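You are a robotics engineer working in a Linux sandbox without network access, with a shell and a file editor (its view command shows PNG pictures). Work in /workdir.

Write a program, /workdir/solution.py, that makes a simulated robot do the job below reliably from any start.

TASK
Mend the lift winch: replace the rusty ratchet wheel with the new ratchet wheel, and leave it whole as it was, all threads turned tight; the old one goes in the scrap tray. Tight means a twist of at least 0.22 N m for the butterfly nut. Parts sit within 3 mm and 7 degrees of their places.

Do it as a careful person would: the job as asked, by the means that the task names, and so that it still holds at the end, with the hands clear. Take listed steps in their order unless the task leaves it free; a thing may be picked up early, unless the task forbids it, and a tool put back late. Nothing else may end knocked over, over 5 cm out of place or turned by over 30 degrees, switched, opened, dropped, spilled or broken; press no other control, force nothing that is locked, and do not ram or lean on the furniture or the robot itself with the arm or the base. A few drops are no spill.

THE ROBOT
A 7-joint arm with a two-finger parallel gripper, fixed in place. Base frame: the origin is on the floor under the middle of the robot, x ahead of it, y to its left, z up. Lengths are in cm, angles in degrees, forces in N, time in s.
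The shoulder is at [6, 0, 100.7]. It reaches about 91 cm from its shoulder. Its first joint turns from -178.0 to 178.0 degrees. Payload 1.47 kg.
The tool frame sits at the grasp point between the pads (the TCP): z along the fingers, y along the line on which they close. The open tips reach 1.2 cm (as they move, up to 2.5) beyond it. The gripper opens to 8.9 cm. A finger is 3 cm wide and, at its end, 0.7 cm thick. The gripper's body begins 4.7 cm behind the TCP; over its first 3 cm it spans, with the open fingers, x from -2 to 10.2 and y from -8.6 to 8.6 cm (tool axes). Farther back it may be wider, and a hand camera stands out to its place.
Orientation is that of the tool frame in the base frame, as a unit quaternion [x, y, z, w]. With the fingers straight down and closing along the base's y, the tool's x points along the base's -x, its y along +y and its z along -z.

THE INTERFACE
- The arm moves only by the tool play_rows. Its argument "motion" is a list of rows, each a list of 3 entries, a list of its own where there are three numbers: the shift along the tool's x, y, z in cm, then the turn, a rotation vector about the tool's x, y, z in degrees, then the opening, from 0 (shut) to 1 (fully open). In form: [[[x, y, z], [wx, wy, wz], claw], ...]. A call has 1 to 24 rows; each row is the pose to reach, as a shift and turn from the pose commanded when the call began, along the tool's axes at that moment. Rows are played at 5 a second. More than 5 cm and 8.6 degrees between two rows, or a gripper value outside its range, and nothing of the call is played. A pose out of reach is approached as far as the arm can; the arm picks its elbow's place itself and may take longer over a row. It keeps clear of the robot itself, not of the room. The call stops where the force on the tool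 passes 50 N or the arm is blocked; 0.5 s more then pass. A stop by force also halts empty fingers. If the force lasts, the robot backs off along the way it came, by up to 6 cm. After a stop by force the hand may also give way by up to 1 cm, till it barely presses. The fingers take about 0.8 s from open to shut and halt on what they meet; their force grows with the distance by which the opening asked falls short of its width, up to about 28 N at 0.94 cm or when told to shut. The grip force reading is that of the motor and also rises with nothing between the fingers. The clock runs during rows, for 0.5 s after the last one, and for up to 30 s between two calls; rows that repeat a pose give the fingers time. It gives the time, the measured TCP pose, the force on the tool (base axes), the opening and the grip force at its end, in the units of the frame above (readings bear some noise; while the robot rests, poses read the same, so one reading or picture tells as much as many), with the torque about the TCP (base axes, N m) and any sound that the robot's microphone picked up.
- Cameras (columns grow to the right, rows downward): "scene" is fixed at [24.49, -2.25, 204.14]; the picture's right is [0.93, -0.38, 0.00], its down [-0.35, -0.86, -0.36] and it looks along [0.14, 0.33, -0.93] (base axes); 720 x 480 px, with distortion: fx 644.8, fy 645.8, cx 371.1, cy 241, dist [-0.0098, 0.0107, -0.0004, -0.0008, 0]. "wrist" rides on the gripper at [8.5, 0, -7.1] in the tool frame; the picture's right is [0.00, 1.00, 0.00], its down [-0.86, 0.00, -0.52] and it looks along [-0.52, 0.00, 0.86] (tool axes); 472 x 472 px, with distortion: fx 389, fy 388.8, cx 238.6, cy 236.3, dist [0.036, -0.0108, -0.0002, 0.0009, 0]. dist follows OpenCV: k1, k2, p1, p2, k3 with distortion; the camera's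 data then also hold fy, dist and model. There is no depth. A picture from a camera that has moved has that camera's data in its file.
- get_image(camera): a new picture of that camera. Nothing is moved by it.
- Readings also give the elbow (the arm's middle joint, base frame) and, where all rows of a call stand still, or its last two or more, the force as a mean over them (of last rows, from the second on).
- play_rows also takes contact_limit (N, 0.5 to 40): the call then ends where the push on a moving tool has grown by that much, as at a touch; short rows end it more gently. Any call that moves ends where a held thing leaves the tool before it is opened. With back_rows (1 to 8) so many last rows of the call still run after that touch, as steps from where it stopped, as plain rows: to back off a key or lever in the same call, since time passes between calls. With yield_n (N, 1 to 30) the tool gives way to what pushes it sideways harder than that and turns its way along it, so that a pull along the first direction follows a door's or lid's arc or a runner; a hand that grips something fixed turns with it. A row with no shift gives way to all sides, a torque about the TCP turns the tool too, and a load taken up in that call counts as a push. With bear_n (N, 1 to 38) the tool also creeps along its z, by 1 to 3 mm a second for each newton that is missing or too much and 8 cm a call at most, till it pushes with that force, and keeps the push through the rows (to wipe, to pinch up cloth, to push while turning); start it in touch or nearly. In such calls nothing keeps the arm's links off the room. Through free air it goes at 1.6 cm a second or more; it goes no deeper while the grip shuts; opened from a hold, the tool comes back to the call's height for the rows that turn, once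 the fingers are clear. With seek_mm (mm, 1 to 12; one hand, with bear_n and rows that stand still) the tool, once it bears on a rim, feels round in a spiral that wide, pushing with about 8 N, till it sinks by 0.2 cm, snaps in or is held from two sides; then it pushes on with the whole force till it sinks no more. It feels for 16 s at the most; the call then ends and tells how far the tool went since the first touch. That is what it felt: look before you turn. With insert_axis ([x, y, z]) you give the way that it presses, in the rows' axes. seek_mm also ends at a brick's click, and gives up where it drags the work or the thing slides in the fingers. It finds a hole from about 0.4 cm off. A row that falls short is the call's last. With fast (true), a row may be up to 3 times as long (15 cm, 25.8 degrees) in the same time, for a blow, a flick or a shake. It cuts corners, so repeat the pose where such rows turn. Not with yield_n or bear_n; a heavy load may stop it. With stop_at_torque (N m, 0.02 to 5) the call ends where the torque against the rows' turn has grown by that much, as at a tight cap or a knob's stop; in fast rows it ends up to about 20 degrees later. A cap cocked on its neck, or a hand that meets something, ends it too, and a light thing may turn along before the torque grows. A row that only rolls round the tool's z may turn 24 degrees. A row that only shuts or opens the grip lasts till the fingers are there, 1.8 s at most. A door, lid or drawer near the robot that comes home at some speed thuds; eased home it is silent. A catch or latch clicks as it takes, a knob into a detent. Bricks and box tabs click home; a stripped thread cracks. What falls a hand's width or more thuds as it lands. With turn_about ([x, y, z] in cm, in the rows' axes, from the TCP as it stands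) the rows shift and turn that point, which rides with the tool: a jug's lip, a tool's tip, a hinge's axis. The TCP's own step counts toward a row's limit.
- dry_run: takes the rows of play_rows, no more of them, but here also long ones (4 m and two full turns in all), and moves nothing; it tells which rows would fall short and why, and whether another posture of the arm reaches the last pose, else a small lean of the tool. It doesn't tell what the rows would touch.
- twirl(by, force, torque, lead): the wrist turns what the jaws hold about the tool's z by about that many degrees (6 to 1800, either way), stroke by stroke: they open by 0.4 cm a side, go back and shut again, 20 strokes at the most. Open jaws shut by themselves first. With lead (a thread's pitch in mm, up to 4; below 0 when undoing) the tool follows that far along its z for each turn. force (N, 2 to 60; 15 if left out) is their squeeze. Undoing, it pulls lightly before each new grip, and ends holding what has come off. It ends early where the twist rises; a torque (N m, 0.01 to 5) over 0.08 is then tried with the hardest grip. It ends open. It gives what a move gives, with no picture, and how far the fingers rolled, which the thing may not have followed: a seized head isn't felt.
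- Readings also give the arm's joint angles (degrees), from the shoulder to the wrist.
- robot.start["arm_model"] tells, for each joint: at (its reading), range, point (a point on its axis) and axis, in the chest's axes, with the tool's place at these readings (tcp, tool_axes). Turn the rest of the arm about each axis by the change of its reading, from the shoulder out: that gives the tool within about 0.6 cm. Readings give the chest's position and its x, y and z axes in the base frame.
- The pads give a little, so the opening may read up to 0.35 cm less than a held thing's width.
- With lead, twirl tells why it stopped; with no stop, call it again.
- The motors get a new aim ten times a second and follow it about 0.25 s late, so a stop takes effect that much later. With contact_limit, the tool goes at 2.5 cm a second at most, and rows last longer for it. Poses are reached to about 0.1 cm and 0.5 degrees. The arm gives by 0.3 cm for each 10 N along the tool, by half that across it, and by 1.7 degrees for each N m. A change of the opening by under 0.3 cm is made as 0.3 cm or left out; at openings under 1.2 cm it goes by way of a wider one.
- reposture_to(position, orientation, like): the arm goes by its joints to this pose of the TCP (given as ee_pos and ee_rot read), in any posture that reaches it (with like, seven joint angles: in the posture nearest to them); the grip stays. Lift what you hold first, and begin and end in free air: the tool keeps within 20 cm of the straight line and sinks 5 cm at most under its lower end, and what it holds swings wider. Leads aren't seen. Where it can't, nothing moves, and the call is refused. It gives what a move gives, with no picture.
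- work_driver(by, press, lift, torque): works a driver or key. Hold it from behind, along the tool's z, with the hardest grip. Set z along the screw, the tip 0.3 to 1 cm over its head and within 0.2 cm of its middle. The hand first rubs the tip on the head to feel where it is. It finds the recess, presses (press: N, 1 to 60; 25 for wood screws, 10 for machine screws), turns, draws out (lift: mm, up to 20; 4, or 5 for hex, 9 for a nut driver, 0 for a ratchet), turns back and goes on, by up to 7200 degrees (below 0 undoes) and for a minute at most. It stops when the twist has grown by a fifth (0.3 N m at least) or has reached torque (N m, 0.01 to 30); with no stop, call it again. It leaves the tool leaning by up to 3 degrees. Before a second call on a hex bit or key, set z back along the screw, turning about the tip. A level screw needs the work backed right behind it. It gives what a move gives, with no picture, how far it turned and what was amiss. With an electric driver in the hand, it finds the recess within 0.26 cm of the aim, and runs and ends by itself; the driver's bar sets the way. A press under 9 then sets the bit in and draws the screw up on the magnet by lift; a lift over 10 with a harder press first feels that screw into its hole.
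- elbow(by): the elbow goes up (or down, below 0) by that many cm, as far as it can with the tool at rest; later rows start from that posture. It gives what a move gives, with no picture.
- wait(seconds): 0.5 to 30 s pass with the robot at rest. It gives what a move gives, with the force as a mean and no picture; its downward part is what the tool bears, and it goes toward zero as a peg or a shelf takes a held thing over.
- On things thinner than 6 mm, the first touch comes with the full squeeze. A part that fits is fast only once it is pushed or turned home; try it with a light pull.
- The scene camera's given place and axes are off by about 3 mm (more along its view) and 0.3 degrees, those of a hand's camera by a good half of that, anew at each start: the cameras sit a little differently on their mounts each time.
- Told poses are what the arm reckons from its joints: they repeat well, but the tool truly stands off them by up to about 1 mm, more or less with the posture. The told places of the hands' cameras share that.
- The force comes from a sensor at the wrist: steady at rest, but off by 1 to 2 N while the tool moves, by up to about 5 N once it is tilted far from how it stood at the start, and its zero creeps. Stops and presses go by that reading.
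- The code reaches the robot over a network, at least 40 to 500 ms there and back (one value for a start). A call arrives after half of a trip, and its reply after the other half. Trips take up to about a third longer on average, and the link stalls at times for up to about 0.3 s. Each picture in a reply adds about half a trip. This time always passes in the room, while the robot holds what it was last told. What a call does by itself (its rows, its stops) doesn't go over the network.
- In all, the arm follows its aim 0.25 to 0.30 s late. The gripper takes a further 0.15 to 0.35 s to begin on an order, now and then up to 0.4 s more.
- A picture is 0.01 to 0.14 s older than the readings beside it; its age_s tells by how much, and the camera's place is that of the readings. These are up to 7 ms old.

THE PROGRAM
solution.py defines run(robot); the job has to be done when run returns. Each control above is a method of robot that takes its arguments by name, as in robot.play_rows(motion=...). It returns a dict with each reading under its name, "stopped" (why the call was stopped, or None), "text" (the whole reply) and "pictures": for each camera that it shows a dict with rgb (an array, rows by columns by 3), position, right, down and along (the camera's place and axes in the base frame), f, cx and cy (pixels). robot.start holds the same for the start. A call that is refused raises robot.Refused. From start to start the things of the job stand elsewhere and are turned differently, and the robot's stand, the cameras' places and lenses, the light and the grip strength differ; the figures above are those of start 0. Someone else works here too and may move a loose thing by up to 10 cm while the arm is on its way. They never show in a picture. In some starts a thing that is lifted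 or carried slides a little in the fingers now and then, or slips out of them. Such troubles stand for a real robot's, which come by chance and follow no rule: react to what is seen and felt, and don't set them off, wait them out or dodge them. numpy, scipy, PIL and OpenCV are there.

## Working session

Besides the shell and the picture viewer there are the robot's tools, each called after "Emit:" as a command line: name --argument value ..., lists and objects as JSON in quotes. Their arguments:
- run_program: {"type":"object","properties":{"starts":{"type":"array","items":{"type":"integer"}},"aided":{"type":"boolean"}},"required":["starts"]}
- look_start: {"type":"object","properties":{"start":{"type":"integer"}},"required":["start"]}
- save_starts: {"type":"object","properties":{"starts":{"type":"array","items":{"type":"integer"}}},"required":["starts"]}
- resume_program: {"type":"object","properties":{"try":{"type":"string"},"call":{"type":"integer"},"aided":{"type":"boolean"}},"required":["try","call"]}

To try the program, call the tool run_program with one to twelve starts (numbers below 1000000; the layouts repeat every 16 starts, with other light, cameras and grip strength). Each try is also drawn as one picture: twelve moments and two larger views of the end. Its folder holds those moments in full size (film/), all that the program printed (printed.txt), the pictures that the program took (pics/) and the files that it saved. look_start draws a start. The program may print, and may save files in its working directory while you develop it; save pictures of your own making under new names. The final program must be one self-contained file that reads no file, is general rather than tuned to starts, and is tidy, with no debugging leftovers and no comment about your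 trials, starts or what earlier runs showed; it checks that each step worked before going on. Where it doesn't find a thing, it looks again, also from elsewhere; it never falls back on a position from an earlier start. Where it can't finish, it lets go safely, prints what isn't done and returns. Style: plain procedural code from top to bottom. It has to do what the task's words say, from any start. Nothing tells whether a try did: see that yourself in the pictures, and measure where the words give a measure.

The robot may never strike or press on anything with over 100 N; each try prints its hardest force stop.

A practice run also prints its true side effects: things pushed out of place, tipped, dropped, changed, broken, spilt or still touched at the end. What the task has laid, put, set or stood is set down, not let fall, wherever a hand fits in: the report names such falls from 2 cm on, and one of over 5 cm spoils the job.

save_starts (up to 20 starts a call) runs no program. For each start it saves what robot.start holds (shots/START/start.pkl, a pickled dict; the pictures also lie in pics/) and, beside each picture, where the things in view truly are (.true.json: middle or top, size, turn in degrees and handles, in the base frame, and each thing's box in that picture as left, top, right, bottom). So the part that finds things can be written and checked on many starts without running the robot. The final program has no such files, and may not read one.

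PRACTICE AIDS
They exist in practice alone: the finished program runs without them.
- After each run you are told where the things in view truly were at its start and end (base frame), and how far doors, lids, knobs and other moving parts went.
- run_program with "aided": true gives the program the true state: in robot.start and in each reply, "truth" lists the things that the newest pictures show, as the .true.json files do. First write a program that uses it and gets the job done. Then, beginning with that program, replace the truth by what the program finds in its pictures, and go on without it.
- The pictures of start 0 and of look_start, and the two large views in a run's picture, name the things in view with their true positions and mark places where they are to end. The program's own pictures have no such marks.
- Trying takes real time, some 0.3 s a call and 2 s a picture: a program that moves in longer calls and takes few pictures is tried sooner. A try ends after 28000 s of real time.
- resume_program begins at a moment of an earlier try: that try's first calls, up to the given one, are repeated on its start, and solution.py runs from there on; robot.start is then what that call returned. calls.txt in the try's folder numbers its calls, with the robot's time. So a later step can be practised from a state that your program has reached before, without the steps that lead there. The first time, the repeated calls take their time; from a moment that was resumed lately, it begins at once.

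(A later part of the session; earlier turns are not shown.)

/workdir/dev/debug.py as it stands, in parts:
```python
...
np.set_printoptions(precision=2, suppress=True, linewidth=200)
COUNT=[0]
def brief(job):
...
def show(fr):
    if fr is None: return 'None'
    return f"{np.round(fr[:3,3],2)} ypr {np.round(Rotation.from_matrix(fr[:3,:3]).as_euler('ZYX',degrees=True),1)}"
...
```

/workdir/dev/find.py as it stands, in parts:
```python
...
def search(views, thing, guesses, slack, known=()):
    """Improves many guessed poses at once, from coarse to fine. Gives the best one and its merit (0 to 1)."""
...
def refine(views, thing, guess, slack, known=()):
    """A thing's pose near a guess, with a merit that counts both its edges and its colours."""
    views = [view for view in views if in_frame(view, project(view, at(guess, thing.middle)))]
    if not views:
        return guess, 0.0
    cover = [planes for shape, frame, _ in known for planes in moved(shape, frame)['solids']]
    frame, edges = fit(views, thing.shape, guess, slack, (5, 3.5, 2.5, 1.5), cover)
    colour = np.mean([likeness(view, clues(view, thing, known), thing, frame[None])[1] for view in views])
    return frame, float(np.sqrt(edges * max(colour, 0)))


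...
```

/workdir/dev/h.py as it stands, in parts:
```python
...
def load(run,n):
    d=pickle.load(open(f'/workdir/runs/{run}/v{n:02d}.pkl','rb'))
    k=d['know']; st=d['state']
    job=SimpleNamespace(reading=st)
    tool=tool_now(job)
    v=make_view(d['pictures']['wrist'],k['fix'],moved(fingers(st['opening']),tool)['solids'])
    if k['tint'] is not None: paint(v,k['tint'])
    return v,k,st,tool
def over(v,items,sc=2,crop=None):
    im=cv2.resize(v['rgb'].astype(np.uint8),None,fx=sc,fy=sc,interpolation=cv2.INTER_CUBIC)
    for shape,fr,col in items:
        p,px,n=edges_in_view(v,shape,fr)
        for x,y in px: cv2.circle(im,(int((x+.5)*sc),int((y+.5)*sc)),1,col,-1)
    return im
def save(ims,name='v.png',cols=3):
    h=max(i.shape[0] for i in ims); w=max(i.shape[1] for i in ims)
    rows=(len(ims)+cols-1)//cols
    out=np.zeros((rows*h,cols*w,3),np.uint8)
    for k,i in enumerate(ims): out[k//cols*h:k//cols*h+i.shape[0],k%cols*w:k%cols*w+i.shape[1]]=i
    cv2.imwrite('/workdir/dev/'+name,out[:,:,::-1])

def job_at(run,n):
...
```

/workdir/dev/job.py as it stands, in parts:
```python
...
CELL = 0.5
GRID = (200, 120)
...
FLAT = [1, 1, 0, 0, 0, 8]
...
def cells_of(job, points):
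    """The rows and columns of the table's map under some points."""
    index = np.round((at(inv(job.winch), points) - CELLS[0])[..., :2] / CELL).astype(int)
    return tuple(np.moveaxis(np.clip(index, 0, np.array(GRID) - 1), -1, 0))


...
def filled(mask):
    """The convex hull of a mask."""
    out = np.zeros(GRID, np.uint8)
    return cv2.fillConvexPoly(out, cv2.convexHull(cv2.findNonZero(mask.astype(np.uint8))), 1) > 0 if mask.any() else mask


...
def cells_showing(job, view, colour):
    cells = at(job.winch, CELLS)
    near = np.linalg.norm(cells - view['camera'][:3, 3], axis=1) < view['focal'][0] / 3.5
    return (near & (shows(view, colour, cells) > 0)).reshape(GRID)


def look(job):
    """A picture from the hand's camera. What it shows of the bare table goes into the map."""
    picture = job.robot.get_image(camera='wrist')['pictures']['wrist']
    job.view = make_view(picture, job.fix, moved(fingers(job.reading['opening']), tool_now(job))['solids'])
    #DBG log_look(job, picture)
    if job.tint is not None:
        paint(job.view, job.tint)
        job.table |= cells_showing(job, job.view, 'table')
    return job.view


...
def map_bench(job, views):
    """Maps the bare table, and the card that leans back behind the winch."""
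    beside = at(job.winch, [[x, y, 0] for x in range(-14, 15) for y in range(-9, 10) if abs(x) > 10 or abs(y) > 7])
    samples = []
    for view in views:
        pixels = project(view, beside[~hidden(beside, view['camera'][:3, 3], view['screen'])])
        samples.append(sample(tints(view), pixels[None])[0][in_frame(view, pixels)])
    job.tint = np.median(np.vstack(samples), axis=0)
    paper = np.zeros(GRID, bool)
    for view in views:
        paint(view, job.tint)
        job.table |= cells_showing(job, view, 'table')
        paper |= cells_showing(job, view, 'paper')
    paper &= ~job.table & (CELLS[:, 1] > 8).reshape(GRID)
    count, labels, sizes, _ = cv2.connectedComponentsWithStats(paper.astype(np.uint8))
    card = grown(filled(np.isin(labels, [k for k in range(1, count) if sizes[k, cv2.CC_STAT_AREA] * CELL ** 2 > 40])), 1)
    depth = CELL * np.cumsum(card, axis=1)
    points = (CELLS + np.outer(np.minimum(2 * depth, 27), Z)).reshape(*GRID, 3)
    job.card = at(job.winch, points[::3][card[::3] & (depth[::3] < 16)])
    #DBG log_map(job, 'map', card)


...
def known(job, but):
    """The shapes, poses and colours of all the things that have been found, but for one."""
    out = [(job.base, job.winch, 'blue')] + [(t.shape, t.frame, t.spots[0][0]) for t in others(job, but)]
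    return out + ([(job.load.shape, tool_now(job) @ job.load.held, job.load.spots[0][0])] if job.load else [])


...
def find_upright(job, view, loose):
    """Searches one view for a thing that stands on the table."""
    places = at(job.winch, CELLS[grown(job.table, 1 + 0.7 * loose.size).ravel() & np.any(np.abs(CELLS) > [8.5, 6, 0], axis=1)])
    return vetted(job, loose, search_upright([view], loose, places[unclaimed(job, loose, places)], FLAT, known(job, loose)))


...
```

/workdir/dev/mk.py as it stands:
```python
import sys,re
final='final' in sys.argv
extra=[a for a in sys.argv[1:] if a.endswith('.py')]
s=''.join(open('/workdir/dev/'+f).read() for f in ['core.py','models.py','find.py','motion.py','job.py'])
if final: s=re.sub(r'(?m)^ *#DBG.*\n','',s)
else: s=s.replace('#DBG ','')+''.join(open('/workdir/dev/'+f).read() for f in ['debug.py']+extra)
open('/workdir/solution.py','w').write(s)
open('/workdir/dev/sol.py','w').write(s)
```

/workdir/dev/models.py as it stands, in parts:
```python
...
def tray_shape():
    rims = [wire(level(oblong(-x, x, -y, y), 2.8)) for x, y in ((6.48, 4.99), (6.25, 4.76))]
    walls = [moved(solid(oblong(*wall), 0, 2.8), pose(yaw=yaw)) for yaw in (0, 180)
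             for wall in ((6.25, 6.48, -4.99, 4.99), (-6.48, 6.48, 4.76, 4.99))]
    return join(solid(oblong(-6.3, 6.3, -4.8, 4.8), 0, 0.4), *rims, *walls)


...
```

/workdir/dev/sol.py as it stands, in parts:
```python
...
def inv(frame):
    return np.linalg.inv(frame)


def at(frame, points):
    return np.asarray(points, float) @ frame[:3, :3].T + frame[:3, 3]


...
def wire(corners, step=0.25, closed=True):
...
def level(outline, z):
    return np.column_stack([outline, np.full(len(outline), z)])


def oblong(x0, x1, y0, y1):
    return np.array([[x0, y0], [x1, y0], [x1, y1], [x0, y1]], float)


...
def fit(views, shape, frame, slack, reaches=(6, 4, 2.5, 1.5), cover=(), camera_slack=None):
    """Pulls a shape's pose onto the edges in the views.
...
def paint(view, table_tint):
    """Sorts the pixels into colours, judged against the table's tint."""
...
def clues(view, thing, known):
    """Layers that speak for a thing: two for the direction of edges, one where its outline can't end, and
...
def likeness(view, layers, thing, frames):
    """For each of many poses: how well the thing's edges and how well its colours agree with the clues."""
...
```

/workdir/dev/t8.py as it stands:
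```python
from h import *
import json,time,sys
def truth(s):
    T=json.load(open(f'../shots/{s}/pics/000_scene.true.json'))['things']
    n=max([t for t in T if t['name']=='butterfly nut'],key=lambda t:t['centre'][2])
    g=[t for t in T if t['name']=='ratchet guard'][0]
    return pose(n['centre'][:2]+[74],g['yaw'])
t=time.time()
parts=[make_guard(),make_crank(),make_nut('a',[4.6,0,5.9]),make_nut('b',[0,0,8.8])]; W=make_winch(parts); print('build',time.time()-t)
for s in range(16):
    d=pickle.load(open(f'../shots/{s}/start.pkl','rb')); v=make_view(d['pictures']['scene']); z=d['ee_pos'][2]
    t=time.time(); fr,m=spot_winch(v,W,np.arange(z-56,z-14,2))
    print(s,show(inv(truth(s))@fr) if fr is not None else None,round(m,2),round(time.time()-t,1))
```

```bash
    if edges > 0.35:
        part.held = centred(part, held)
    return edges > 0.35


def free_spot(job, part):
    """A near place where a part can lie with room round it, well off the card and the table's edge."""
    bare = job.table.copy()
    for other in others(job):
        bare &= ~cells_under(job, at(other.frame, other.body))
    bare[[0, -1]] = bare[:, [0, -1]] = False
    bench = filled(bare)
    bench[cells_of(job, job.card)] = False
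    room, inland = (CELL * cv2.distanceTransform(mask.astype(np.uint8), cv2.DIST_L2, 5) for mask in (bare, bench))
    places = at(job.winch, CELLS[(room > 1.5).ravel()][::2])
    points, boxes = obstacles(job), hand_boxes(part.grip.width + ROOM)
    tilt = best_tilt(part, part.held, part.grip.width)[0]
    for least in (3.3, 2.2, 1.3, 0.7):
        for turn in (0, 90, -90, 180):
            heading = turn + (yaw_of(job.aim) if part.grip.plain else bearing(job.aim))
            lying = resting(part, pose(yaw=heading) @ tilt @ part.held)
            footprint = at(lying, part.body[::6])
            cells = cells_of(job, footprint + places[:, None])
            margin, safety = room[cells].min(axis=1), inland[cells].min(axis=1)
            distance = np.linalg.norm(places + footprint.mean(axis=0) - job.aim[:3, 3], axis=1)
            for k in np.argsort(distance - 1.5 * np.minimum(margin, 5) - 2.5 * np.minimum(safety, 9)):
                tool = pose(places[k]) @ lying @ inv(part.held)
                if (margin[k] > least and overreach(raised(tool, 6)) < 0 and abs(wrap(yaw_of(tool) - bearing(tool))) < 150
                        and clearance(points, tool, boxes) > max(least - 0.8, 0.6)):
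                    return pose(places[k]) @ lying
    raise Trouble(f'there is no room to lay the {part.name} down')


def still_free(job, view, part, spot):
    """Tells whether the table is bare round a spot, as far as the view shows it, and corrects the map."""
    index = np.flatnonzero(grown(cells_under(job, at(spot, part.body)), 1.5) & job.table)
    cells = at(job.winch, CELLS[index])
    low, high = load_box(part)
    cover = moved(solid(oblong(low[0], high[0], low[1], high[1]), low[2], high[2]), tool_now(job))['solids']
    cover += [planes for shape, frame, _ in known(job, part) for planes in moved(shape, frame)['solids']]
    pixels = project(view, cells)
    seen = in_frame(view, pixels) & (pixels[:, 1] < view['centre'][1] + 25) & ~hidden(cells, view['camera'][:3, 3], cover)
    taken = seen & (shows(view, 'table', cells) + shows(view, 'shade', cells) == 0)
    #DBG print('still free', seen.sum(), taken.sum())
    if taken.sum() * CELL ** 2 < 3:
        return True
    job.table.flat[index[taken]] = False
    return False


def lay_down(job, spot):
    """Lowers the part in the hand onto a spot and lets go; tells whether it came to rest there."""
    part = job.load
    goal = spot @ inv(part.held)
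    glide(job, way(job, job.aim, raised(goal, 3), 3))
    touched = creep(job, raised(goal, -0.8), 3.5, 0.3)
    #DBG print('lay', part.name, touched, job.aim[2, 3] - goal[2, 3], truth_of(job, part))
    if not touched or job.aim[2, 3] > goal[2, 3] + 1.2:
        glide(job, way(job, job.aim, raised(goal, 6), 3))
        return False
    job.load, part.frame = None, spot
    set_opening(job, part.grip.width + ROOM)
    return True


def park(job, part):
    """Stands the part in the hand on a free spot of the table."""
    for _ in range(5):
        spot = free_spot(job, part)
        travel(job, raised(spot @ inv(part.held), 6))
        view = look(job)
        measure_load(job, view)
        if still_free(job, view, part, spot):
            if lay_down(job, spot):
                standing = resting(part, pose(yaw=yaw_of(spot)) @ part.upright)
                part.frame = pose([*at(spot, part.middle)[:2], job.winch[2, 3]]) @ standing
                return
            job.table &= ~cells_under(job, at(spot, part.body))
    raise Trouble(f"the {part.name} can't be laid down")


def scrap(job, part):
    """Lays the part in the hand into the tray, and checks that it lies there."""
    tray, tilt = job.tray, pose(yaw=-yaw_of(job.aim)) @ job.aim
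    for _ in range(3):
        hunt(job, tray)
        spot = pose(at(tray.frame, 0.4 * Z)) @ resting(part, pose(yaw=yaw_of(job.aim)) @ tilt @ part.held)
        if lay_down(job, in_reach(spot @ inv(part.held)) @ part.held):
            hunt(job, tray)
            inside = np.all(np.abs(at(inv(tray.frame) @ part.frame, part.middle)[:2]) < [5, 3.5])
            #DBG print('scrapped', inside, shows(job.view, 'rust', at(part.frame, part.spots[0][1])).mean())
            if not inside or shows(job.view, 'rust', at(part.frame, part.spots[0][1])).mean() < 0.3:
                lose(part)
                raise Lost(f"the {part.name} isn't in the tray")
            return
    raise Trouble(f"the {part.name} can't be laid in the tray")


# ---------------------------------------------------------------- putting parts on

def feel_in(job, part, seat, depth):
    """Lowers the part in the hand to depth over its seat. Where it catches, it follows the side push
    or tries a little to one side. Gives the height over the seat that it has reached."""
    tries = [radius * spin(angle * Z) @ X for radius, step in ((0.1, 90), (0.19, 45)) for angle in range(0, 360, step)]
    centre = shift = np.zeros(3)
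    for attempt in range(24):
        goal = pose(shift) @ seat @ inv(part.held)
        if attempt == 0:
            glide(job, way(job, job.aim, raised(goal, part.entry + 1.0), 2))
            job.free_force = np.array(job.reading['wrist_force'])
        creep(job, raised(goal, min(job.aim[2, 3] - goal[2, 3] + 0.3, part.entry + 0.9)), 15, 0.3)
        creep(job, raised(goal, depth - 0.4), 4 if depth else 7, 0.3)
        gap = tool_now(job)[2, 3] - goal[2, 3]
        #DBG print('feel', part.name, attempt, shift.round(2), round(gap, 2), 'err', (tool_now(job) - goal)[:2, 3].round(2), brief(job), truth_of(job, part))
        if gap > depth + 0.15 and attempt % 4 == 0:
            measure_load(job, look(job))
            gap = (tool_now(job) @ part.held)[2, 3] - seat[2, 3]
        if gap < depth + 0.15:
            break
        push = side_push(job)
        if np.linalg.norm(push) > 1.3:
            shift = shift + push * np.clip(0.022, 0.05 / np.linalg.norm(push), 0.1 / np.linalg.norm(push))
            centre = shift if gap < part.entry - 0.3 else centre
        elif tries:
            shift = centre + job.winch[:3, :3] @ tries.pop(0)
        else:
            break
    return gap


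def put_on(job, part, depth):
    """Brings the part in the hand over its seat, lowers it to depth over the seat and lets go."""
    seats = [job.winch @ part.seat @ pose(yaw=turn) for turn in range(0, 360, part.period)]
    seat = seats[handiest(job, [seat @ inv(part.held) for seat in seats], part.width + ROOM)]
    travel(job, raised(seat, 2.8 if depth else 11.4 - part.seat[2, 3]) @ inv(part.held))
    if not measure_load(job, look(job)) or lean_of(seat @ inv(part.held) @ inv(job.aim)) > 15:
        park(job, part)
        raise Lost(f"the {part.name} doesn't sit well in the fingers")
    if feel_in(job, part, seat, depth) > max(depth + 0.15, part.entry - 1.0):
        creep(job, raised(job.aim, 2), 15)
        park(job, part)
        raise Lost(f"the {part.name} doesn't go on")
    job.load, part.frame, part.mounted = None, raised(seat, depth), True
    set_opening(job, 1.3 if depth else part.width + ROOM)


def check_seated(job, part):
    """Looks whether a part sits on its seat."""
    part.frame = pose((job.winch @ part.seat)[:3, 3], yaw_of(part.frame))
    glide(job, way(job, job.aim, raised(job.aim, 7), 3.5))
    view, cover = look(job), moved(job.base, job.winch)['solids']
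    frame, edges = max((fit([view], part.shape, raised(part.frame, rise), [0.1, 0.1, 0.5, 2, 2, 3], cover=cover)
                        for rise in (0, 0.5, 1.0, 1.8)), key=merit_of)
    #DBG print('seated', part.name, show(inv(part.frame) @ frame), round(edges, 2), truth_of(job, part))
    shift, angle = apart(frame, part.frame)
    if edges < 0.4 or shift > 0.45 or angle > 5:
        lose(part)
        raise Lost(f"the {part.name} isn't on its seat")


# ---------------------------------------------------------------- the butterfly nuts

NUT_TOUCH = 3.62
THREAD = 0.76
PITCH = 0.125
TIGHT = 0.33


def roll_rows(tool, angle, step, opening):
    """Rows that turn the hand about the upright by an angle, anticlockwise from above."""
    count = max(int(np.ceil(abs(angle) / step)), 1)
    return [(tool @ pose(yaw=-a), opening) for a in np.linspace(0, angle, count + 1)[1:]]


def turn_left(job, sense):
    """How far the wrist has still to go in a stroke."""
    return 90 - sense * wrap(yaw_of(job.aim) - bearing(job.aim))


def rise_of(job, nut):
    return nut.frame[2, 3] - (job.winch @ nut.seat)[2, 3]


def grip_wings(job, nut, sense):
    """Lets go, winds the wrist back and grips the wings anew, just over the hub."""
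    for _ in range(3):
        heading = bearing(nut.frame) + sense * (wrap(sense * (yaw_of(nut.frame) - bearing(nut.frame)) + 50, 180) - 50)
        goal = hand(nut.frame[:3, 3] + (NUT_TOUCH + 0.13) * Z, heading)
        rows = []
        if apart(job.aim, goal)[0] > 0.5 or lean_of(job.aim) < 179:
            travel(job, raised(goal, 1.6), 1.3)
        else:
            up = hand(goal[:3, 3] + 1.4 * Z, yaw_of(job.aim))
            rows = [(job.aim, 1.3), (up, 1.3)]
            rows += roll_rows(up, heading - bearing(up) - wrap(yaw_of(up) - bearing(up)), 23.9, 1.3)
        if job.reading['elbow'][2] < job.elbow_top - 2.5:
            play(job, rows)
            raise_elbow(job)
            job.elbow_top, rows = job.reading['elbow'][2], []
        stopped = play(job, rows + [(raised(goal, 1.4), 1.3), (raised(goal, 0.5), 1.3), (goal, 1.3), (goal, 0)])
        push = job.reading['wrist_force'][2] - job.free_force[2]
        #DBG print('wings', nut.name, round(rise_of(job, nut), 2), nut.frame[:2, 3].round(2), brief(job))
        if not stopped and abs(job.reading['opening'] - nut.width) < 0.2 and push < 14:
            if push > 3:
                nut.frame = raised(nut.frame, 0.03 * push)
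                play(job, [(raised(goal, 0.03 * push), 0)])
            return
        set_opening(job, 2.2)
        glide(job, way(job, job.aim, raised(goal, 6), 3))
        if not read_wings(job, nut, [look(job)], rise_of(job, nut)):
            break
    lose(nut)
    raise Lost(f"the {nut.name} isn't on its thread")


def turn_nut(job, nut, angle, step, **options):
    """Turns the gripped nut, anticlockwise from above, and follows its thread. Tells whether it was stopped.
    In a long stroke the nut draws the hand round its true axis, which corrects the winch's place."""
    before, start = yaw_of(job.aim), tool_now(job)
    stopped = play(job, roll_rows(job.aim, angle, step, 0), **options)
    turned = angle + wrap(yaw_of(job.aim) - before - angle)
    rise = np.clip(rise_of(job, nut) + PITCH * turned / 360, 0, THREAD + 0.1)
    if abs(turned) > 150 and rise < THREAD - 0.05:
        shift_winch(job, 0.6 * ((start + tool_now(job)) / 2 - nut.frame)[:3, 3] * [1, 1, 0])
    nut.frame = pose(at(job.winch @ nut.seat, rise * Z), yaw_of(job.aim))
    return stopped


def start_strokes(job, nut):
    """Brings the open fingers over a nut; gives the torque that the wrist reads with nothing to turn."""
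    if apart(job.aim, nut.frame)[0] > 5:
        travel(job, hand(nut.frame[:3, 3] + (NUT_TOUCH + 1.8) * Z, yaw_of(job.aim)), 1.3)
    job.free_force, torque = rest(job)
    job.elbow_top = job.reading['elbow'][2]
    return torque[2]


def unscrew(job, nut):
    """Turns a nut up its thread until it lifts off, and keeps hold of it."""
    start_strokes(job, nut)
    for stroke in range(24):
        grip_wings(job, nut, 1)
        if stroke == 0:
            turn_nut(job, nut, 36, 6)
        turn_nut(job, nut, turn_left(job, 1), 23.9)
        gripped = job.aim
        if rise_of(job, nut) > THREAD - 0.05 and not creep(job, raised(gripped, 0.9), 4, 0.15):
            nut.grip = SimpleNamespace(tool=nut.grips[0], width=nut.width, plain=True)
            job.load, nut.mounted, nut.held = nut, False, centred(nut, inv(gripped) @ nut.frame)
            return
    raise Trouble(f"the {nut.name} doesn't come off")


def snug_up(job, nut, zero):
    """Turns on in small steps until the nut stands hard against its seat; tells whether it does."""
    for _ in range(36):
        #DBG print('snug', round(job.reading['torque'][2] - zero, 2), round(yaw_of(tool_now(job)), 1), end='; ')
        if job.reading['torque'][2] - zero > TIGHT and rest(job)[1][2] - zero > TIGHT:
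            #DBG print(brief(job), truth_of(job, nut))
            return True
        turn_nut(job, nut, -1.5, 1.5)
    return False


def tighten(job, nut):
    """Turns a nut down its thread until it's tight."""
    zero = start_strokes(job, nut)
    for _ in range(22):
        grip_wings(job, nut, -1)
        near = rise_of(job, nut) < 0.16
        stopped = turn_nut(job, nut, -turn_left(job, -1), 9 if near else 23.9, stop_at_torque=0.12 if near else 0.25)
        seating = (stopped and near) or abs(job.reading['torque'][2] - zero) > 0.09
        if seating and snug_up(job, nut, zero):
            set_opening(job, 1.3)
            return
    raise Trouble(f"the {nut.name} doesn't get tight")


# ---------------------------------------------------------------- the job

def take(job, part):
    """Takes a part from the winch or the bench. One that has to be pinched is first stood up on the table."""
    upright = True
    for _ in range(7):
        if not part.mounted:
            hunt(job, part, upright)
            note_seat(job, part)
        if part.mounted and part.threaded:
            return unscrew(job, part)
        if part.mounted:
            choose_grip(job, part)
        upright = close_on(job, part)
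        if not upright:
            lose(part)
            continue
        lift(job, part)
        if part.grip.plain or part is job.rusty_wheel:
            return
        park(job, part)
    raise Trouble(f"the {part.name} can't be gripped")


def remove(job, part):
    """Takes a part off the winch: the rusty wheel goes into the tray, the others onto the table."""
    take(job, part)
    (scrap if part is job.rusty_wheel else park)(job, part)


def install(job, part):
    """Puts a part onto the winch; a nut is turned tight."""
    if part.frame is None:
        hunt(job, part)
        note_seat(job, part)
    if not part.mounted:
        take(job, part)
        put_on(job, part, THREAD * part.threaded)
    if part.threaded:
        tighten(job, part)
    check_seated(job, part)


def see_through(job, step, part):
    """Does a step, and begins it anew where the part gets away."""
    for _ in range(7):
        try:
            ease_arm(job)
            return step(job, part)
        except Lost as why:
            print(f'Beginning the step anew: {why}.')
    raise Trouble(f'the {part.name} keeps getting away')


def withdraw(job):
    """Lays down what the hand still holds and takes the hand clear."""
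    try:
        if job.load and not job.load.mounted:
            park(job, job.load)
    except (Trouble, Lost, job.robot.Refused):
        if job.load:
            job.load = None
            creep(job, raised(job.aim, -20), 4, 0.5)
    job.load = None
    set_opening(job, min(job.reading['opening'] + ROOM, WIDEST))
    if job.winch is not None:
        clear = in_reach(raised(job.aim, max(job.winch[2, 3] + 28 - job.aim[2, 3], 0)))
        play(job, [(tool, job.opening) for tool in way(job, job.aim, clear)])


def new_job(robot):
    job = SimpleNamespace(robot=robot, reading=robot.start, opening=robot.start['opening'], load=None, fix=np.eye(4),
                          winch=None, base=base_shape(), tint=None, table=np.zeros(GRID, bool), card=np.zeros((0, 3)),
                          crank_nut=make_nut("crank's nut", [0, 0, 8.8]), guard_nut=make_nut("guard's nut", [4.6, 0, 5.9]),
                          crank=make_crank(), guard=make_guard(), tray=make_tray(),
                          rusty_wheel=make_wheel('rusty wheel', 'rust'), new_wheel=make_wheel('new wheel', 'grey'))
    job.aim = tool_now(job)
    job.things = [job.crank_nut, job.crank, job.guard_nut, job.guard, job.rusty_wheel, job.new_wheel, job.tray]
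    for part in job.things[:5]:
        part.mounted = True
    return job


def run(robot):
    job = new_job(robot)
    steps = [(remove, part) for part in (job.crank_nut, job.crank, job.guard_nut, job.guard, job.rusty_wheel)]
    steps += [(install, part) for part in (job.new_wheel, job.guard, job.guard_nut, job.crank, job.crank_nut)]
    try:
        survey(job)
        while steps:
            #DBG print('=====', steps[0][0].__name__, steps[0][1].name, job.reading['time'])
            see_through(job, *steps[0])
            steps.pop(0)
        print('The new wheel is in, the rusty one is in the tray, and both nuts are tight.')
    except (Trouble, robot.Refused) as why:
        #DBG traceback.print_exc(file=sys.stdout)
        print(f'Stopped: {why}. Not done: ' + ', '.join(f'{step.__name__} the {part.name}' for step, part in steps) + '.')
    withdraw(job)
E
python3 - <<'E'
s=open('/workdir/dev/job.py').read()
old=s[s.index("        loose.frame = min((frame @ pose(yaw=turn) for turn in range(0, 360, 30 if"):s.index("        shift, angle = apart(loose.frame, before)")]
s=s.replace(old,"        loose.frame = min((frame @ pose(yaw=turn) for turn in range(0, 360, loose.period)), key=lambda twin: apart(twin, before)[1])\n")
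open('/workdir/dev/job.py','w').write(s)
s=open('/workdir/dev/h.py').read()
s+='''
def job_at(run,n):
    v,k,st,tool=load(run,n)
    job=new_job(SimpleNamespace(start=st))
    job.winch,job.fix,job.tint,job.table,job.card=k['winch'],k['fix'],k['tint'],k['table'],k['card']
    for t in job.things:
        d=k['things'][t.name]; t.frame,t.mounted=d['frame'],d['mounted']
        if d['held'] is not None: t.held=d['held']
        t.grip=d.get('grip') or SimpleNamespace(tool=t.grips[0],width=t.width,plain=True)
        if t.name==k['load']: job.load=t
    return job,v
'''
open('/workdir/dev/h.py','w').write(s)
s=open('/workdir/dev/debug.py').read()
s=s.replace("held=getattr(t,'held',None))","held=getattr(t,'held',None),grip=getattr(t,'grip',None))")
open('/workdir/dev/debug.py','w').write(s)
E
python3 mk.py && cat > t9.py <<'E'
from h import *
import time
for run in ['012_start1','012_start2','012_start3','012_start7','012_start12','012_start13']:
    job,_=job_at(run,7); job.load=None
    ref={t.name:t.frame for t in job.things}
    job.crank_nut.frame=job.winch@job.crank_nut.seat
    vs=[]
    for n in range(1,7):
        v,k,st,tool=load(run,n); v['camera']=v['told']@job.fix; paint(v,job.tint); vs.append(v)
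    W=make_winch([job.guard, job.crank, job.guard_nut, job.crank_nut])
    v,_,_,_=load(run,1)
    t=time.time(); fr,m=spot_winch(v,W,74+np.arange(-8,9,2)); print(run,'near',show(inv(job.winch)@fr),round(m,2),round(time.time()-t,1))
    for th in (job.new_wheel,job.tray):
        th.frame=None
        t=time.time()
        res=[find_upright(job,v,th) for v in vs[1:]]
        print('  ',th.name,[(round(m,2), None if f is None else (round(apart(f,ref[th.name])[0],1), round(wrap(yaw_of(f)-yaw_of(ref[th.name]),th.period)))) for f,m in res],round(time.time()-t,1))
        th.frame=ref[th.name]
E
python3 t9.py 2>&1 | sed 's/np.float64//g'
```

```text
Traceback (most recent call last):
  File "/workdir/dev/t9.py", line 4, in <module>
    job,_=job_at(run,7); job.load=None
          ~~~~~~^^^^^^^
  File "/workdir/dev/h.py", line 26, in job_at
    job=new_job(SimpleNamespace(start=st))
  File "/workdir/dev/sol.py", line 1511, in new_job
    crank=make_crank(), guard=make_guard(), tray=make_tray(),
                                                 ~~~~~~~~~^^
  File "/workdir/dev/sol.py", line 412, in make_tray
    return thing('scrap tray', tray_shape(), [('red', floor + rim)], 180,
  File "/workdir/dev/sol.py", line 370, in thing
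    upright=pose(pitch=tip), sights=sights(shape, middle, 0.25 + 0.05 * size), **facts)
                                    ~~~~~~^^^^^^^^^^^^^^^^^^^^^^^^^^^^^^^^^^^
  File "/workdir/dev/sol.py", line 354, in sights
    out.append(np.vstack([some[np.linspace(0, len(some) - 1, n).astype(int)]
                          ~~~~^^^^^^^^^^^^^^^^^^^^^^^^^^^^^^^^^^^^^^^^^^^^^^
IndexError: index 0 is out of bounds for axis 0 with size 0
```

```bash
cd /workdir/dev && python3 - <<'E'
s=open('models.py').read()
s=s.replace("rims = [wire(level(oblong(-x, x, -y, y), 2.8)) for x, y in ((6.48, 4.99), (6.25, 4.76))]","rims = [wire(level(oblong(-x, x, -y, y), z)) for x, y, z in ((6.48, 4.99, 2.8), (6.25, 4.76, 2.8), (6.48, 4.99, 0))]")
open('models.py','w').write(s)
E
python3 mk.py; python3 t9.py 2>&1 | sed 's/np.float64//g'
```

```text
012_start1 near [ 0.04  0.28 -0.48] ypr [0.2 0.  0. ] 0.71 1.1
   new wheel [(0.56, ((26.7), 2)), (0.43, ((22.2), -40)), (0.4, ((20.4), 21)), (0.52, ((26.3), -42)), (0.94, ((0.0), -1))] 3.7
   scrap tray [(0.87, ((0.0), 0)), (0.88, ((0.1), 0)), (0.15, ((37.5), 0)), (0.21, ((48.3), 0)), (0.11, ((41.4), 0))] 2.8
012_start2 near [-0.1  -0.13 -0.52] ypr [-0.1  0.   0. ] 0.72 1.1
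   new wheel [(0.54, ((21.6), -43)), (0.35, ((24.9), -33)), (0.34, ((21.9), -35)), (0.95, ((0.0), 1)), (0.83, ((0.0), 0))] 3.7
   scrap tray [(0.82, ((0.0), 0)), (0.82, ((0.1), 0)), (0.15, ((37.4), 0)), (0.2, ((45.2), 0)), (0.0, ((37.8), 0))] 2.8
012_start3 near [-0.   -0.35 -0.71] ypr [0.1 0.  0. ] 0.81 1.0
   new wheel [(0.55, ((24.4), 4)), (0.41, ((19.7), -14)), (0.31, ((36.5), 9)), (0.89, ((0.1), 1)), (0.93, ((0.0), 1))] 3.3
   scrap tray [(0.79, ((0.0), 0)), (0.79, ((0.0), 0)), (0.13, ((36.0), 0)), (0.22, ((46.0), 0)), (0.0, ((37.9), 0))] 2.7
012_start7 near [-0.17  0.08 -0.06] ypr [0. 0. 0.] 0.71 1.1
   new wheel [(0.91, ((0.1), 0)), (0.93, ((0.0), 0)), (0.32, ((28.3), 21)), (0.92, ((0.0), 0)), (0.91, ((0.1), 0))] 3.4
   scrap tray [(0.74, ((0.1), 0)), (0.79, ((0.0), 0)), (0.13, ((36.0), 0)), (0.2, ((45.2), 0)), (0.1, ((41.1), 0))] 2.7
012_start12 near [-0.04 -0.24 -0.44] ypr [0.4 0.  0. ] 0.79 1.1
   new wheel [(0.51, ((29.8), 13)), (0.43, ((21.4), -38)), (0.41, ((26.0), -45)), (0.95, ((0.1), 0)), (0.97, ((0.0), 0))] 3.8
   scrap tray [(0.82, ((0.0), 0)), (0.89, ((0.0), 0)), (0.14, ((36.0), 0)), (0.21, ((45.7), 0)), (0.0, ((37.9), 0))] 3.1
012_start13 near [ 0.02 -0.36 -0.84] ypr [0.1 0.  0. ] 0.88 0.9
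   new wheel [(0.58, ((36.3), -28)), (0.93, ((0.0), 0)), (0.88, ((0.0), 0)), (0.91, ((0.0), 0)), (0.91, ((0.1), 0))] 3.7
   scrap tray [(0.83, ((0.0), 0)), (0.9, ((0.0), 0)), (0.16, ((36.0), 0)), (0.2, ((49.1), 0)), (0.0, ((37.7), 0))] 3.0
```

```bash
cd /workdir/dev && cat > t10.py <<'E'
from h import *
ims=[]
for run,n in [('012_start1',2),('012_start1',5),('012_start13',2),('012_start3',2),('012_start12',3),('012_start2',3)]:
    job,_=job_at(run,7); job.load=None
    v,k,st,tool=load(run,n); v['camera']=v['told']@job.fix; paint(v,job.tint)
    f,m=find_upright(job,v,job.new_wheel)
    th=job.new_wheel
    print(run,n,m,at(inv(job.winch),f[:3,3]),fit([v],th.shape,f,FLAT,(1.5,))[1],likeness(v,clues(v,th,known(job,th)),th,f[None]))
    ims.append(over(v,[(th.shape,f,(255,0,0))],1))
save(ims)
E
python3 t10.py
```

```text
012_start1 2 0.556941032409668 [ 2.39 12.83  0.  ] 0.412018358707428 (array([0.03]), array([0.75], dtype=float32))
012_start1 5 0.5224832892417908 [ 1.9 12.8  0. ] 0.35240989923477173 (array([0.17]), array([0.77], dtype=float32))
012_start13 2 0.5789877772331238 [-5.13 26.2   0.  ] 0.4497302174568176 (array([0.11]), array([0.75], dtype=float32))
012_start3 2 0.5489908456802368 [-9.6  20.02  0.  ] 0.37389427423477173 (array([0.09]), array([0.8], dtype=float32))
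012_start12 3 0.42981940507888794 [ -0.64 -14.25   0.  ] 0.21932749450206757 (array([0.06]), array([0.88], dtype=float32))
012_start2 3 0.35420292615890503 [ -0.72 -13.67   0.  ] 0.15348835289478302 (array([0.03]), array([0.82], dtype=float32))
```

View /workdir/dev/v.png

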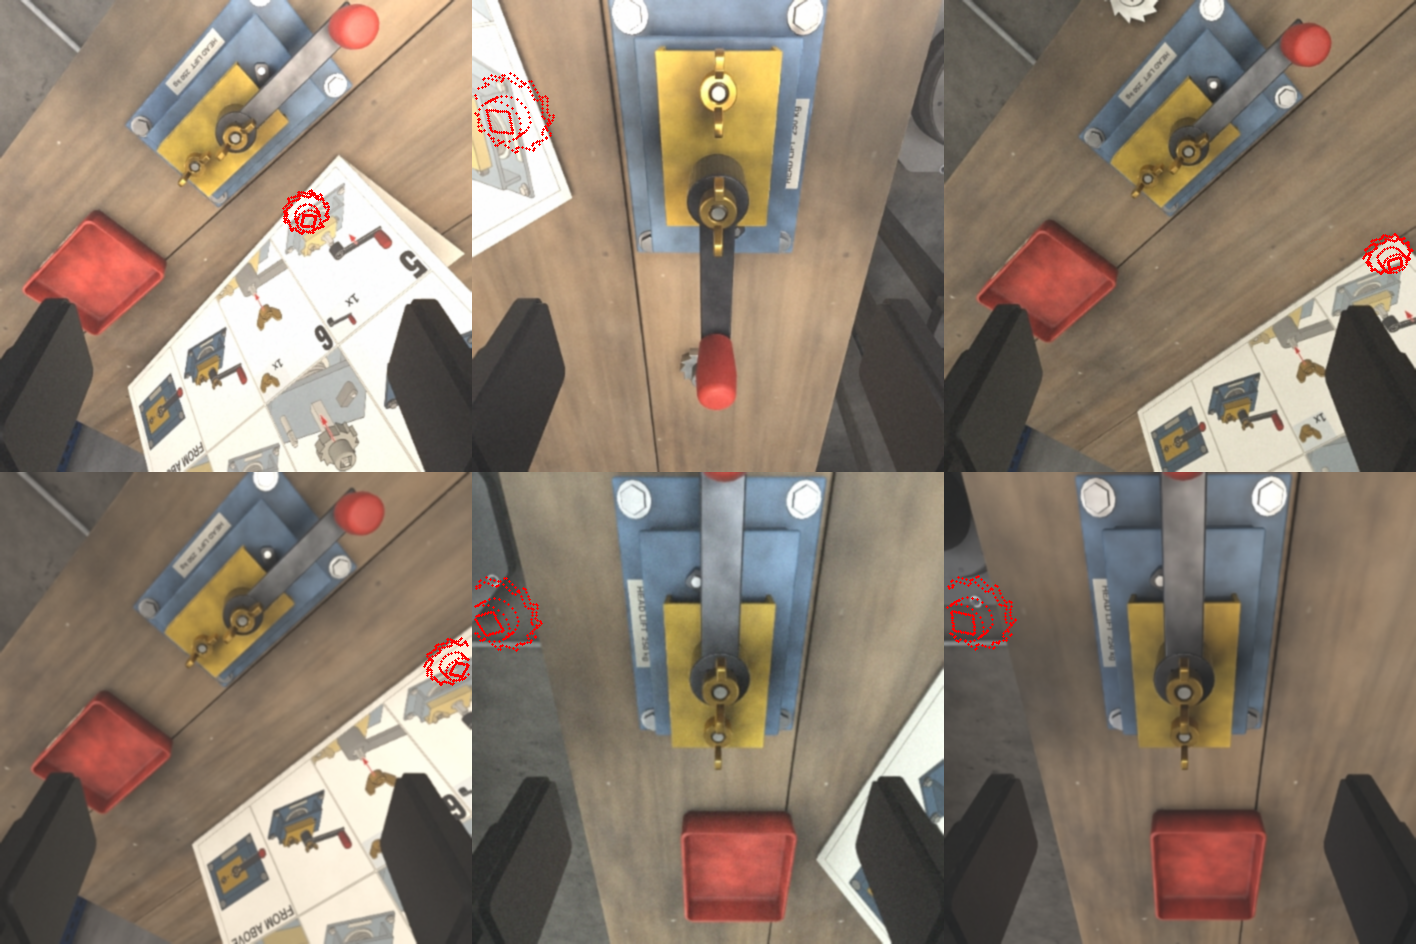

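```bash
cd /workdir/dev && python3 - <<'E'
s=open('find.py').read()
s=s.replace('''    colour = np.mean([likeness(view, clues(view, thing, known), thing, frame[None])[1] for view in views])
    return frame, float(np.sqrt(edges * max(colour, 0)))''','''    grain, colour = np.mean([likeness(view, clues(view, thing, known), thing, frame[None]) for view in views], axis=0)[:, 0]
    #DBG LAST[:] = edges, grain, colour
    return frame, float(np.sqrt(edges * max(colour, 0) * np.clip(0.3 + 2 * grain, 0, 1)))''')
open('find.py','w').write(s)
s=open('debug.py').read()
s=s.replace("COUNT=[0]","COUNT=[0]; LAST=[]")
open('debug.py','w').write(s)
s=open('job.py').read()
s=s.replace("        job.table |= cells_showing(job, job.view, 'table')\n","        job.table |= cells_showing(job, job.view, 'table') & ~job.behind\n")
s=s.replace('''    depth = CELL * np.cumsum(card, axis=1)
''','''    depth = CELL * np.cumsum(card, axis=1)
    job.behind = depth > 0
    job.table &= ~job.behind
''')
open('job.py','w').write(s)
s=open('h.py').read()
s=s.replace("    for t in job.things:\n        d=k","    m=np.zeros(GRID,bool); m[cells_of(job,job.card)]=True; job.behind=np.cumsum(filled(m),axis=1)>0; job.table=job.table&~job.behind\n    for t in job.things:\n        d=k")
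open('h.py','w').write(s)
E
python3 mk.py; python3 t9.py 2>&1 | sed 's/np.float64//g'; python3 t8.py | awk '{printf "%s ", $(NF-1)}'; cat > t11.py <<'E'
from h import *
import re,time
for run in ['012_start2','012_start3','012_start7','012_start13']:
    L=open(f'../runs/{run}/printed.txt').read().split('\n'); n=0
    for l in L:
        m=re.match(r'   \[v(\d+)\]',l)
        if m: n=int(m.group(1))
        m=re.match(r'(close|hunt) ([a-z\' ]+) (\[|None)',l)
        if m:
            job,v=job_at(run,n); th=[t for t in job.things if t.name==m.group(2)][0]
            t=time.time()
            if m.group(1)=='close':
                f,me=search([v],th,np.array([th.frame]*30),FLAT,known(job,th)); 
            else: f,me=find_upright(job,v,th)
            if f is not None: refine([v],th,f,FLAT,known(job,th))
            print(run,n,m.group(1),th.name,round(me,2),np.round(LAST,2),show(f),round(time.time()-t,1),'| old',re.sub(' +',' ',l[len(m.group(0))-1:])[:50])
E
python3 t11.py
```

```text
012_start1 near [ 0.04  0.28 -0.48] ypr [0.2 0.  0. ] 0.71 0.9
   new wheel [(0.41, ((26.7), 0)), (0.27, ((22.2), 14)), (0.29, ((20.4), 21)), (0.32, ((28.0), -23)), (0.94, ((0.0), -1))] 3.3
   scrap tray [(0.87, ((0.0), 0)), (0.88, ((0.1), 0)), (0.11, ((37.5), 0)), (0.19, ((48.3), 0)), (0.1, ((42.0), 0))] 2.9
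012_start2 near [-0.1  -0.13 -0.52] ypr [-0.1  0.   0. ] 0.72 1.1
   new wheel [(0.43, ((21.6), -40)), (0.25, ((24.9), -4)), (0.24, ((21.7), 15)), (0.95, ((0.0), 1)), (0.83, ((0.0), 0))] 3.6
   scrap tray [(0.82, ((0.0), 0)), (0.82, ((0.1), 0)), (0.11, ((37.4), 0)), (0.19, ((45.2), 0)), (0.0, ((37.8), 0))] 2.9
012_start3 near [-0.   -0.35 -0.71] ypr [0.1 0.  0. ] 0.81 1.0
   new wheel [(0.37, ((25.0), 4)), (0.31, ((19.7), -16)), (0.21, ((24.7), 42)), (0.89, ((0.1), 1)), (0.93, ((0.0), 1))] 3.3
   scrap tray [(0.79, ((0.0), 0)), (0.79, ((0.0), 0)), (0.09, ((36.0), 0)), (0.19, ((46.0), 0)), (0.0, ((37.9), 0))] 2.6
012_start7 near [-0.17  0.08 -0.06] ypr [0. 0. 0.] 0.71 1.0
   new wheel [(0.91, ((0.1), 0)), (0.93, ((0.0), 0)), (0.2, ((28.3), -9)), (0.92, ((0.0), 0)), (0.9, ((0.1), 0))] 3.2
   scrap tray [(0.73, ((0.1), 0)), (0.79, ((0.0), 0)), (0.09, ((36.0), 0)), (0.17, ((45.2), 0)), (0.09, ((41.7), 0))] 2.4
012_start12 near [-0.04 -0.24 -0.44] ypr [0.4 0.  0. ] 0.79 1.0
   new wheel [(0.42, ((29.8), 13)), (0.3, ((21.3), -12)), (0.28, ((26.0), 15)), (0.95, ((0.1), 0)), (0.97, ((0.0), 0))] 3.5
   scrap tray [(0.82, ((0.0), 0)), (0.89, ((0.0), 0)), (0.1, ((36.0), 0)), (0.18, ((45.7), 0)), (0.0, ((37.9), 0))] 2.5
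012_start13 near [ 0.02 -0.36 -0.84] ypr [0.1 0.  0. ] 0.88 1.0
   new wheel [(0.46, ((37.0), 1)), (0.93, ((0.0), 0)), (0.88, ((0.0), 0)), (0.91, ((0.0), 0)), (0.91, ((0.1), 0))] 3.3
   scrap tray [(0.83, ((0.0), 0)), (0.9, ((0.0), 0)), (0.11, ((36.0), 0)), (0.18, ((45.7), 0)), (0.0, ((37.7), 0))] 2.6
build 0.82 0.62 0.57 0.7 0.81 0.76 0.74 0.78 0.64 0.79 0.74 0.77 0.75 0.8 0.79 0.77 012_start2 12 close scrap tray 0.75 [0.72 0.61 0.78] [55.91 17.67 74.04] ypr [134.7   0.    0. ] 0.2 | old [55.91 17.67 74.04] ypr [134.7 0. 0. ] 0.76 [([55.
012_start2 14 close new wheel 0.81 [0.81 0.67 0.8 ] [26.85 48.96 74.04] ypr [66.4  0.   0. ] 0.3 | old [26.85 48.96 74.04] ypr [66.5 0. 0. ] 0.91 [([26.8
012_start2 19 close ratchet guard 0.96 [0.92 0.95 1.  ] [13.42 53.97 74.04] ypr [-45.2   0.    0. ] 0.2 | old [13.42 53.97 74.04] ypr [-45.2 0. 0. ] 0.96 [([14.
012_start2 22 close guard's nut 0.79 [0.68 0.47 0.92] [53.37 32.97 74.04] ypr [131.   0.   0.] 0.2 | old [53.37 32.97 74.04] ypr [131. 0. 0.] 0.79 [([53.3,
012_start2 25 close crank 0.77 [0.75 0.49 0.77] [36.7  51.03 74.36] ypr [-45.3 -12.8   0. ] 0.2 | old [36.7 51.03 74.36] ypr [-45.3 -12.8 0. ] 0.82 [([3
012_start2 28 close crank's nut 0.83 [0.76 0.52 0.92] [46.36 40.11 74.04] ypr [136.2   0.    0. ] 0.2 | old [46.36 40.11 74.04] ypr [136.2 0. 0. ] 0.84 [([40.
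012_start3 11 close scrap tray 0.78 [0.84 0.63 0.72] [55.99 24.68 74.03] ypr [134.8   0.    0. ] 0.2 | old [55.99 24.68 74.03] ypr [134.8 0. 0. ] 0.73 [([55.
012_start3 13 close new wheel 0.85 [0.84 0.75 0.87] [23.14 50.32 74.03] ypr [73.9  0.   0. ] 0.3 | old [23.14 50.32 74.03] ypr [73.9 0. 0. ] 0.97 [([23.0
012_start3 17 close ratchet guard 0.98 [0.96 0.94 1.  ] [15.22 61.73 74.03] ypr [-45.8   0.    0. ] 0.2 | old [15.21 61.73 74.03] ypr [-45.8 0. 0. ] 0.98 [([16.
012_start3 20 close guard's nut 0.85 [0.79 0.61 0.92] [42.76 24.49 74.03] ypr [135.6   0.    0. ] 0.2 | old [42.37 24.99 74.03] ypr [132.6 0. 0. ] 0.17 [([42.
012_start3 21 hunt guard's nut 0.94 [0.87 0.6  1.  ] [42.77 24.48 74.03] ypr [-44.   0.   0.] 0.4 | old [42.77 24.49 74.03] ypr [135.7 0. 0. ] 0.94 [([42.
012_start3 22 close guard's nut 0.86 [0.74 0.64 1.  ] [42.74 24.51 74.03] ypr [135.3   0.    0. ] 0.2 | old [42.74 24.51 74.03] ypr [135.3 0. 0. ] 0.86 [([42.
012_start3 25 close crank 0.81 [0.72 0.47 0.93] [34.55 55.54 74.35] ypr [-45.4 -12.8   0. ] 0.2 | old [34.55 55.54 74.35] ypr [-45.4 -12.8 0. ] 0.81 [([
012_start3 29 close crank's nut 0.82 [0.72 0.59 0.92] [53.35 37.32 74.03] ypr [140.6   0.    0. ] 0.3 | old [52.89 37.7 74.03] ypr [140.8 0. 0. ] 0.17 [([40.7
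012_start3 30 hunt crank's nut 0.88 [0.8  0.56 1.  ] [53.4  37.26 74.03] ypr [140.7   0.    0. ] 0.4 | old [53.4 37.26 74.03] ypr [140.9 0. 0. ] 0.89 [([40.7
012_start3 31 close crank's nut 0.83 [0.69 0.6  1.  ] [53.4  37.24 74.03] ypr [140.8   0.    0. ] 0.2 | old [53.4 37.24 74.03] ypr [140.8 0. 0. ] 0.8 [([40.7,
012_start7 11 close scrap tray 0.76 [0.73 0.59 0.78] [66.52 28.11 73.9 ] ypr [135.2   0.    0. ] 0.2 | old [66.66 28.25 73.9 ] ypr [135.4 0. 0. ] 0.63 [([66.
012_start7 13 close new wheel 0.76 [0.77 0.7  0.75] [54.08 52.95 73.9 ] ypr [61.2  0.   0. ] 0.3 | old [54.08 52.94 73.9 ] ypr [61.2 0. 0. ] 0.86 [([54.0
012_start7 18 close ratchet guard 0.95 [0.9  0.94 1.  ] [24.29 68.67 73.9 ] ypr [-44.5   0.    0. ] 0.2 | old [24.29 68.67 73.9 ] ypr [-44.4 0. 0. ] 0.95 [([25.
012_start7 19 hunt ratchet guard 0.98 [0.96 0.84 1.  ] [24.15 68.94 73.9 ] ypr [-38.5   0.    0. ] 0.5 | old [24.15 68.94 73.9 ] ypr [-38.4 0. 0. ] 0.98 [([25.
012_start7 20 close ratchet guard 0.97 [0.95 0.93 1.  ] [24.12 68.93 73.9 ] ypr [-38.5   0.    0. ] 0.2 | old [24.12 68.93 73.9 ] ypr [-38.5 0. 0. ] 0.97 [([25.
012_start7 23 close guard's nut 0.83 [0.69 0.6  1.  ] [43.23 57.77 73.9 ] ypr [131.9   0.    0. ] 0.2 | old [43.23 57.77 73.9 ] ypr [131.8 0. 0. ] 0.84 [([43.
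012_start7 27 close crank 0.8 [0.65 0.52 1.  ] [37.13 52.66 74.22] ypr [-44.6 -12.8   0. ] 0.2 | old [37.13 52.66 74.22] ypr [-44.6 -12.8 0. ] 0.78 [([
012_start7 31 close crank's nut 0.84 [0.7  0.57 1.  ] [37.45 62.75 73.9 ] ypr [136.1   0.    0. ] 0.2 | old [37.45 62.75 73.9 ] ypr [136.1 0. 0. ] 0.8 [([51.3
012_start7 32 hunt crank's nut 0.84 [0.7  0.54 1.  ] [37.5  62.73 73.9 ] ypr [136.2   0.    0. ] 0.5 | old [37.81 62.48 73.9 ] ypr [137.9 0. 0. ] 0.58 [([51.
012_start7 33 close crank's nut 0.79 [0.63 0.53 1.  ] [37.44 62.75 73.9 ] ypr [136.8   0.    0. ] 0.2 | old [37.86 62.51 73.9 ] ypr [141.3 0. 0. ] 0.45 [([51.
012_start7 34 hunt crank's nut 0.89 [0.78 0.58 1.  ] [37.5  62.75 73.9 ] ypr [136.4   0.    0. ] 0.6 | old [37.77 62.49 73.9 ] ypr [136.7 0. 0. ] 0.65 [([51.
012_start7 35 close crank's nut 0.84 [0.71 0.53 1.  ] [37.51 62.78 73.9 ] ypr [137.   0.   0.] 0.2 | old [37.51 62.78 73.9 ] ypr [137. 0. 0.] 0.84 [([51.3,
012_start13 11 hunt ratchet guard 1.0 [1.   0.93 1.  ] [22.55 63.49 73.97] ypr [-45.3   0.    0. ] 0.5 | old [22.55 63.49 73.97] ypr [-45.4 0. 0. ] 1.0 [([23.7
012_start13 12 close ratchet guard 0.97 [0.95 0.94 1.  ] [22.52 63.5  73.97] ypr [-45.3   0.    0. ] 0.2 | old [22.52 63.5 73.97] ypr [-45.3 0. 0. ] 0.97 [([23.7
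012_start13 14 close scrap tray 0.86 [0.88 0.73 0.83] [66.44 28.18 73.97] ypr [134.8   0.    0. ] 0.2 | old [66.44 28.18 73.97] ypr [134.8 0. 0. ] 0.83 [([66.
012_start13 16 close new wheel 0.84 [0.89 0.76 0.79] [38.19 39.48 73.97] ypr [50.9  0.   0. ] 0.3 | old [38.19 39.48 73.97] ypr [50.9 0. 0. ] 0.88 [([38.3
012_start13 21 close ratchet guard 0.99 [0.98 0.94 1.  ] [21.82 63.8  73.97] ypr [-45.6   0.    0. ] 0.2 | old [21.81 63.8 73.97] ypr [-45.6 0. 0. ] 0.99 [([23.0
012_start13 24 close guard's nut 0.93 [0.87 0.66 1.  ] [52.3  27.28 73.97] ypr [132.2   0.    0. ] 0.2 | old [52.3 27.28 73.97] ypr [132.2 0. 0. ] 0.89 [([52.4
012_start13 27 close crank 0.84 [0.75 0.61 0.95] [40.54 56.1  74.29] ypr [-45.3 -12.8   0. ] 0.2 | old [40.54 56.1 74.29] ypr [-45.3 -12.8 0. ] 0.85 [([3
012_start13 30 close crank's nut 0.89 [0.79 0.64 1.  ] [31.1  55.77 73.97] ypr [135.8   0.    0. ] 0.2 | old [31.1 55.77 73.97] ypr [135.8 0. 0. ] 0.84 [([51.3
```

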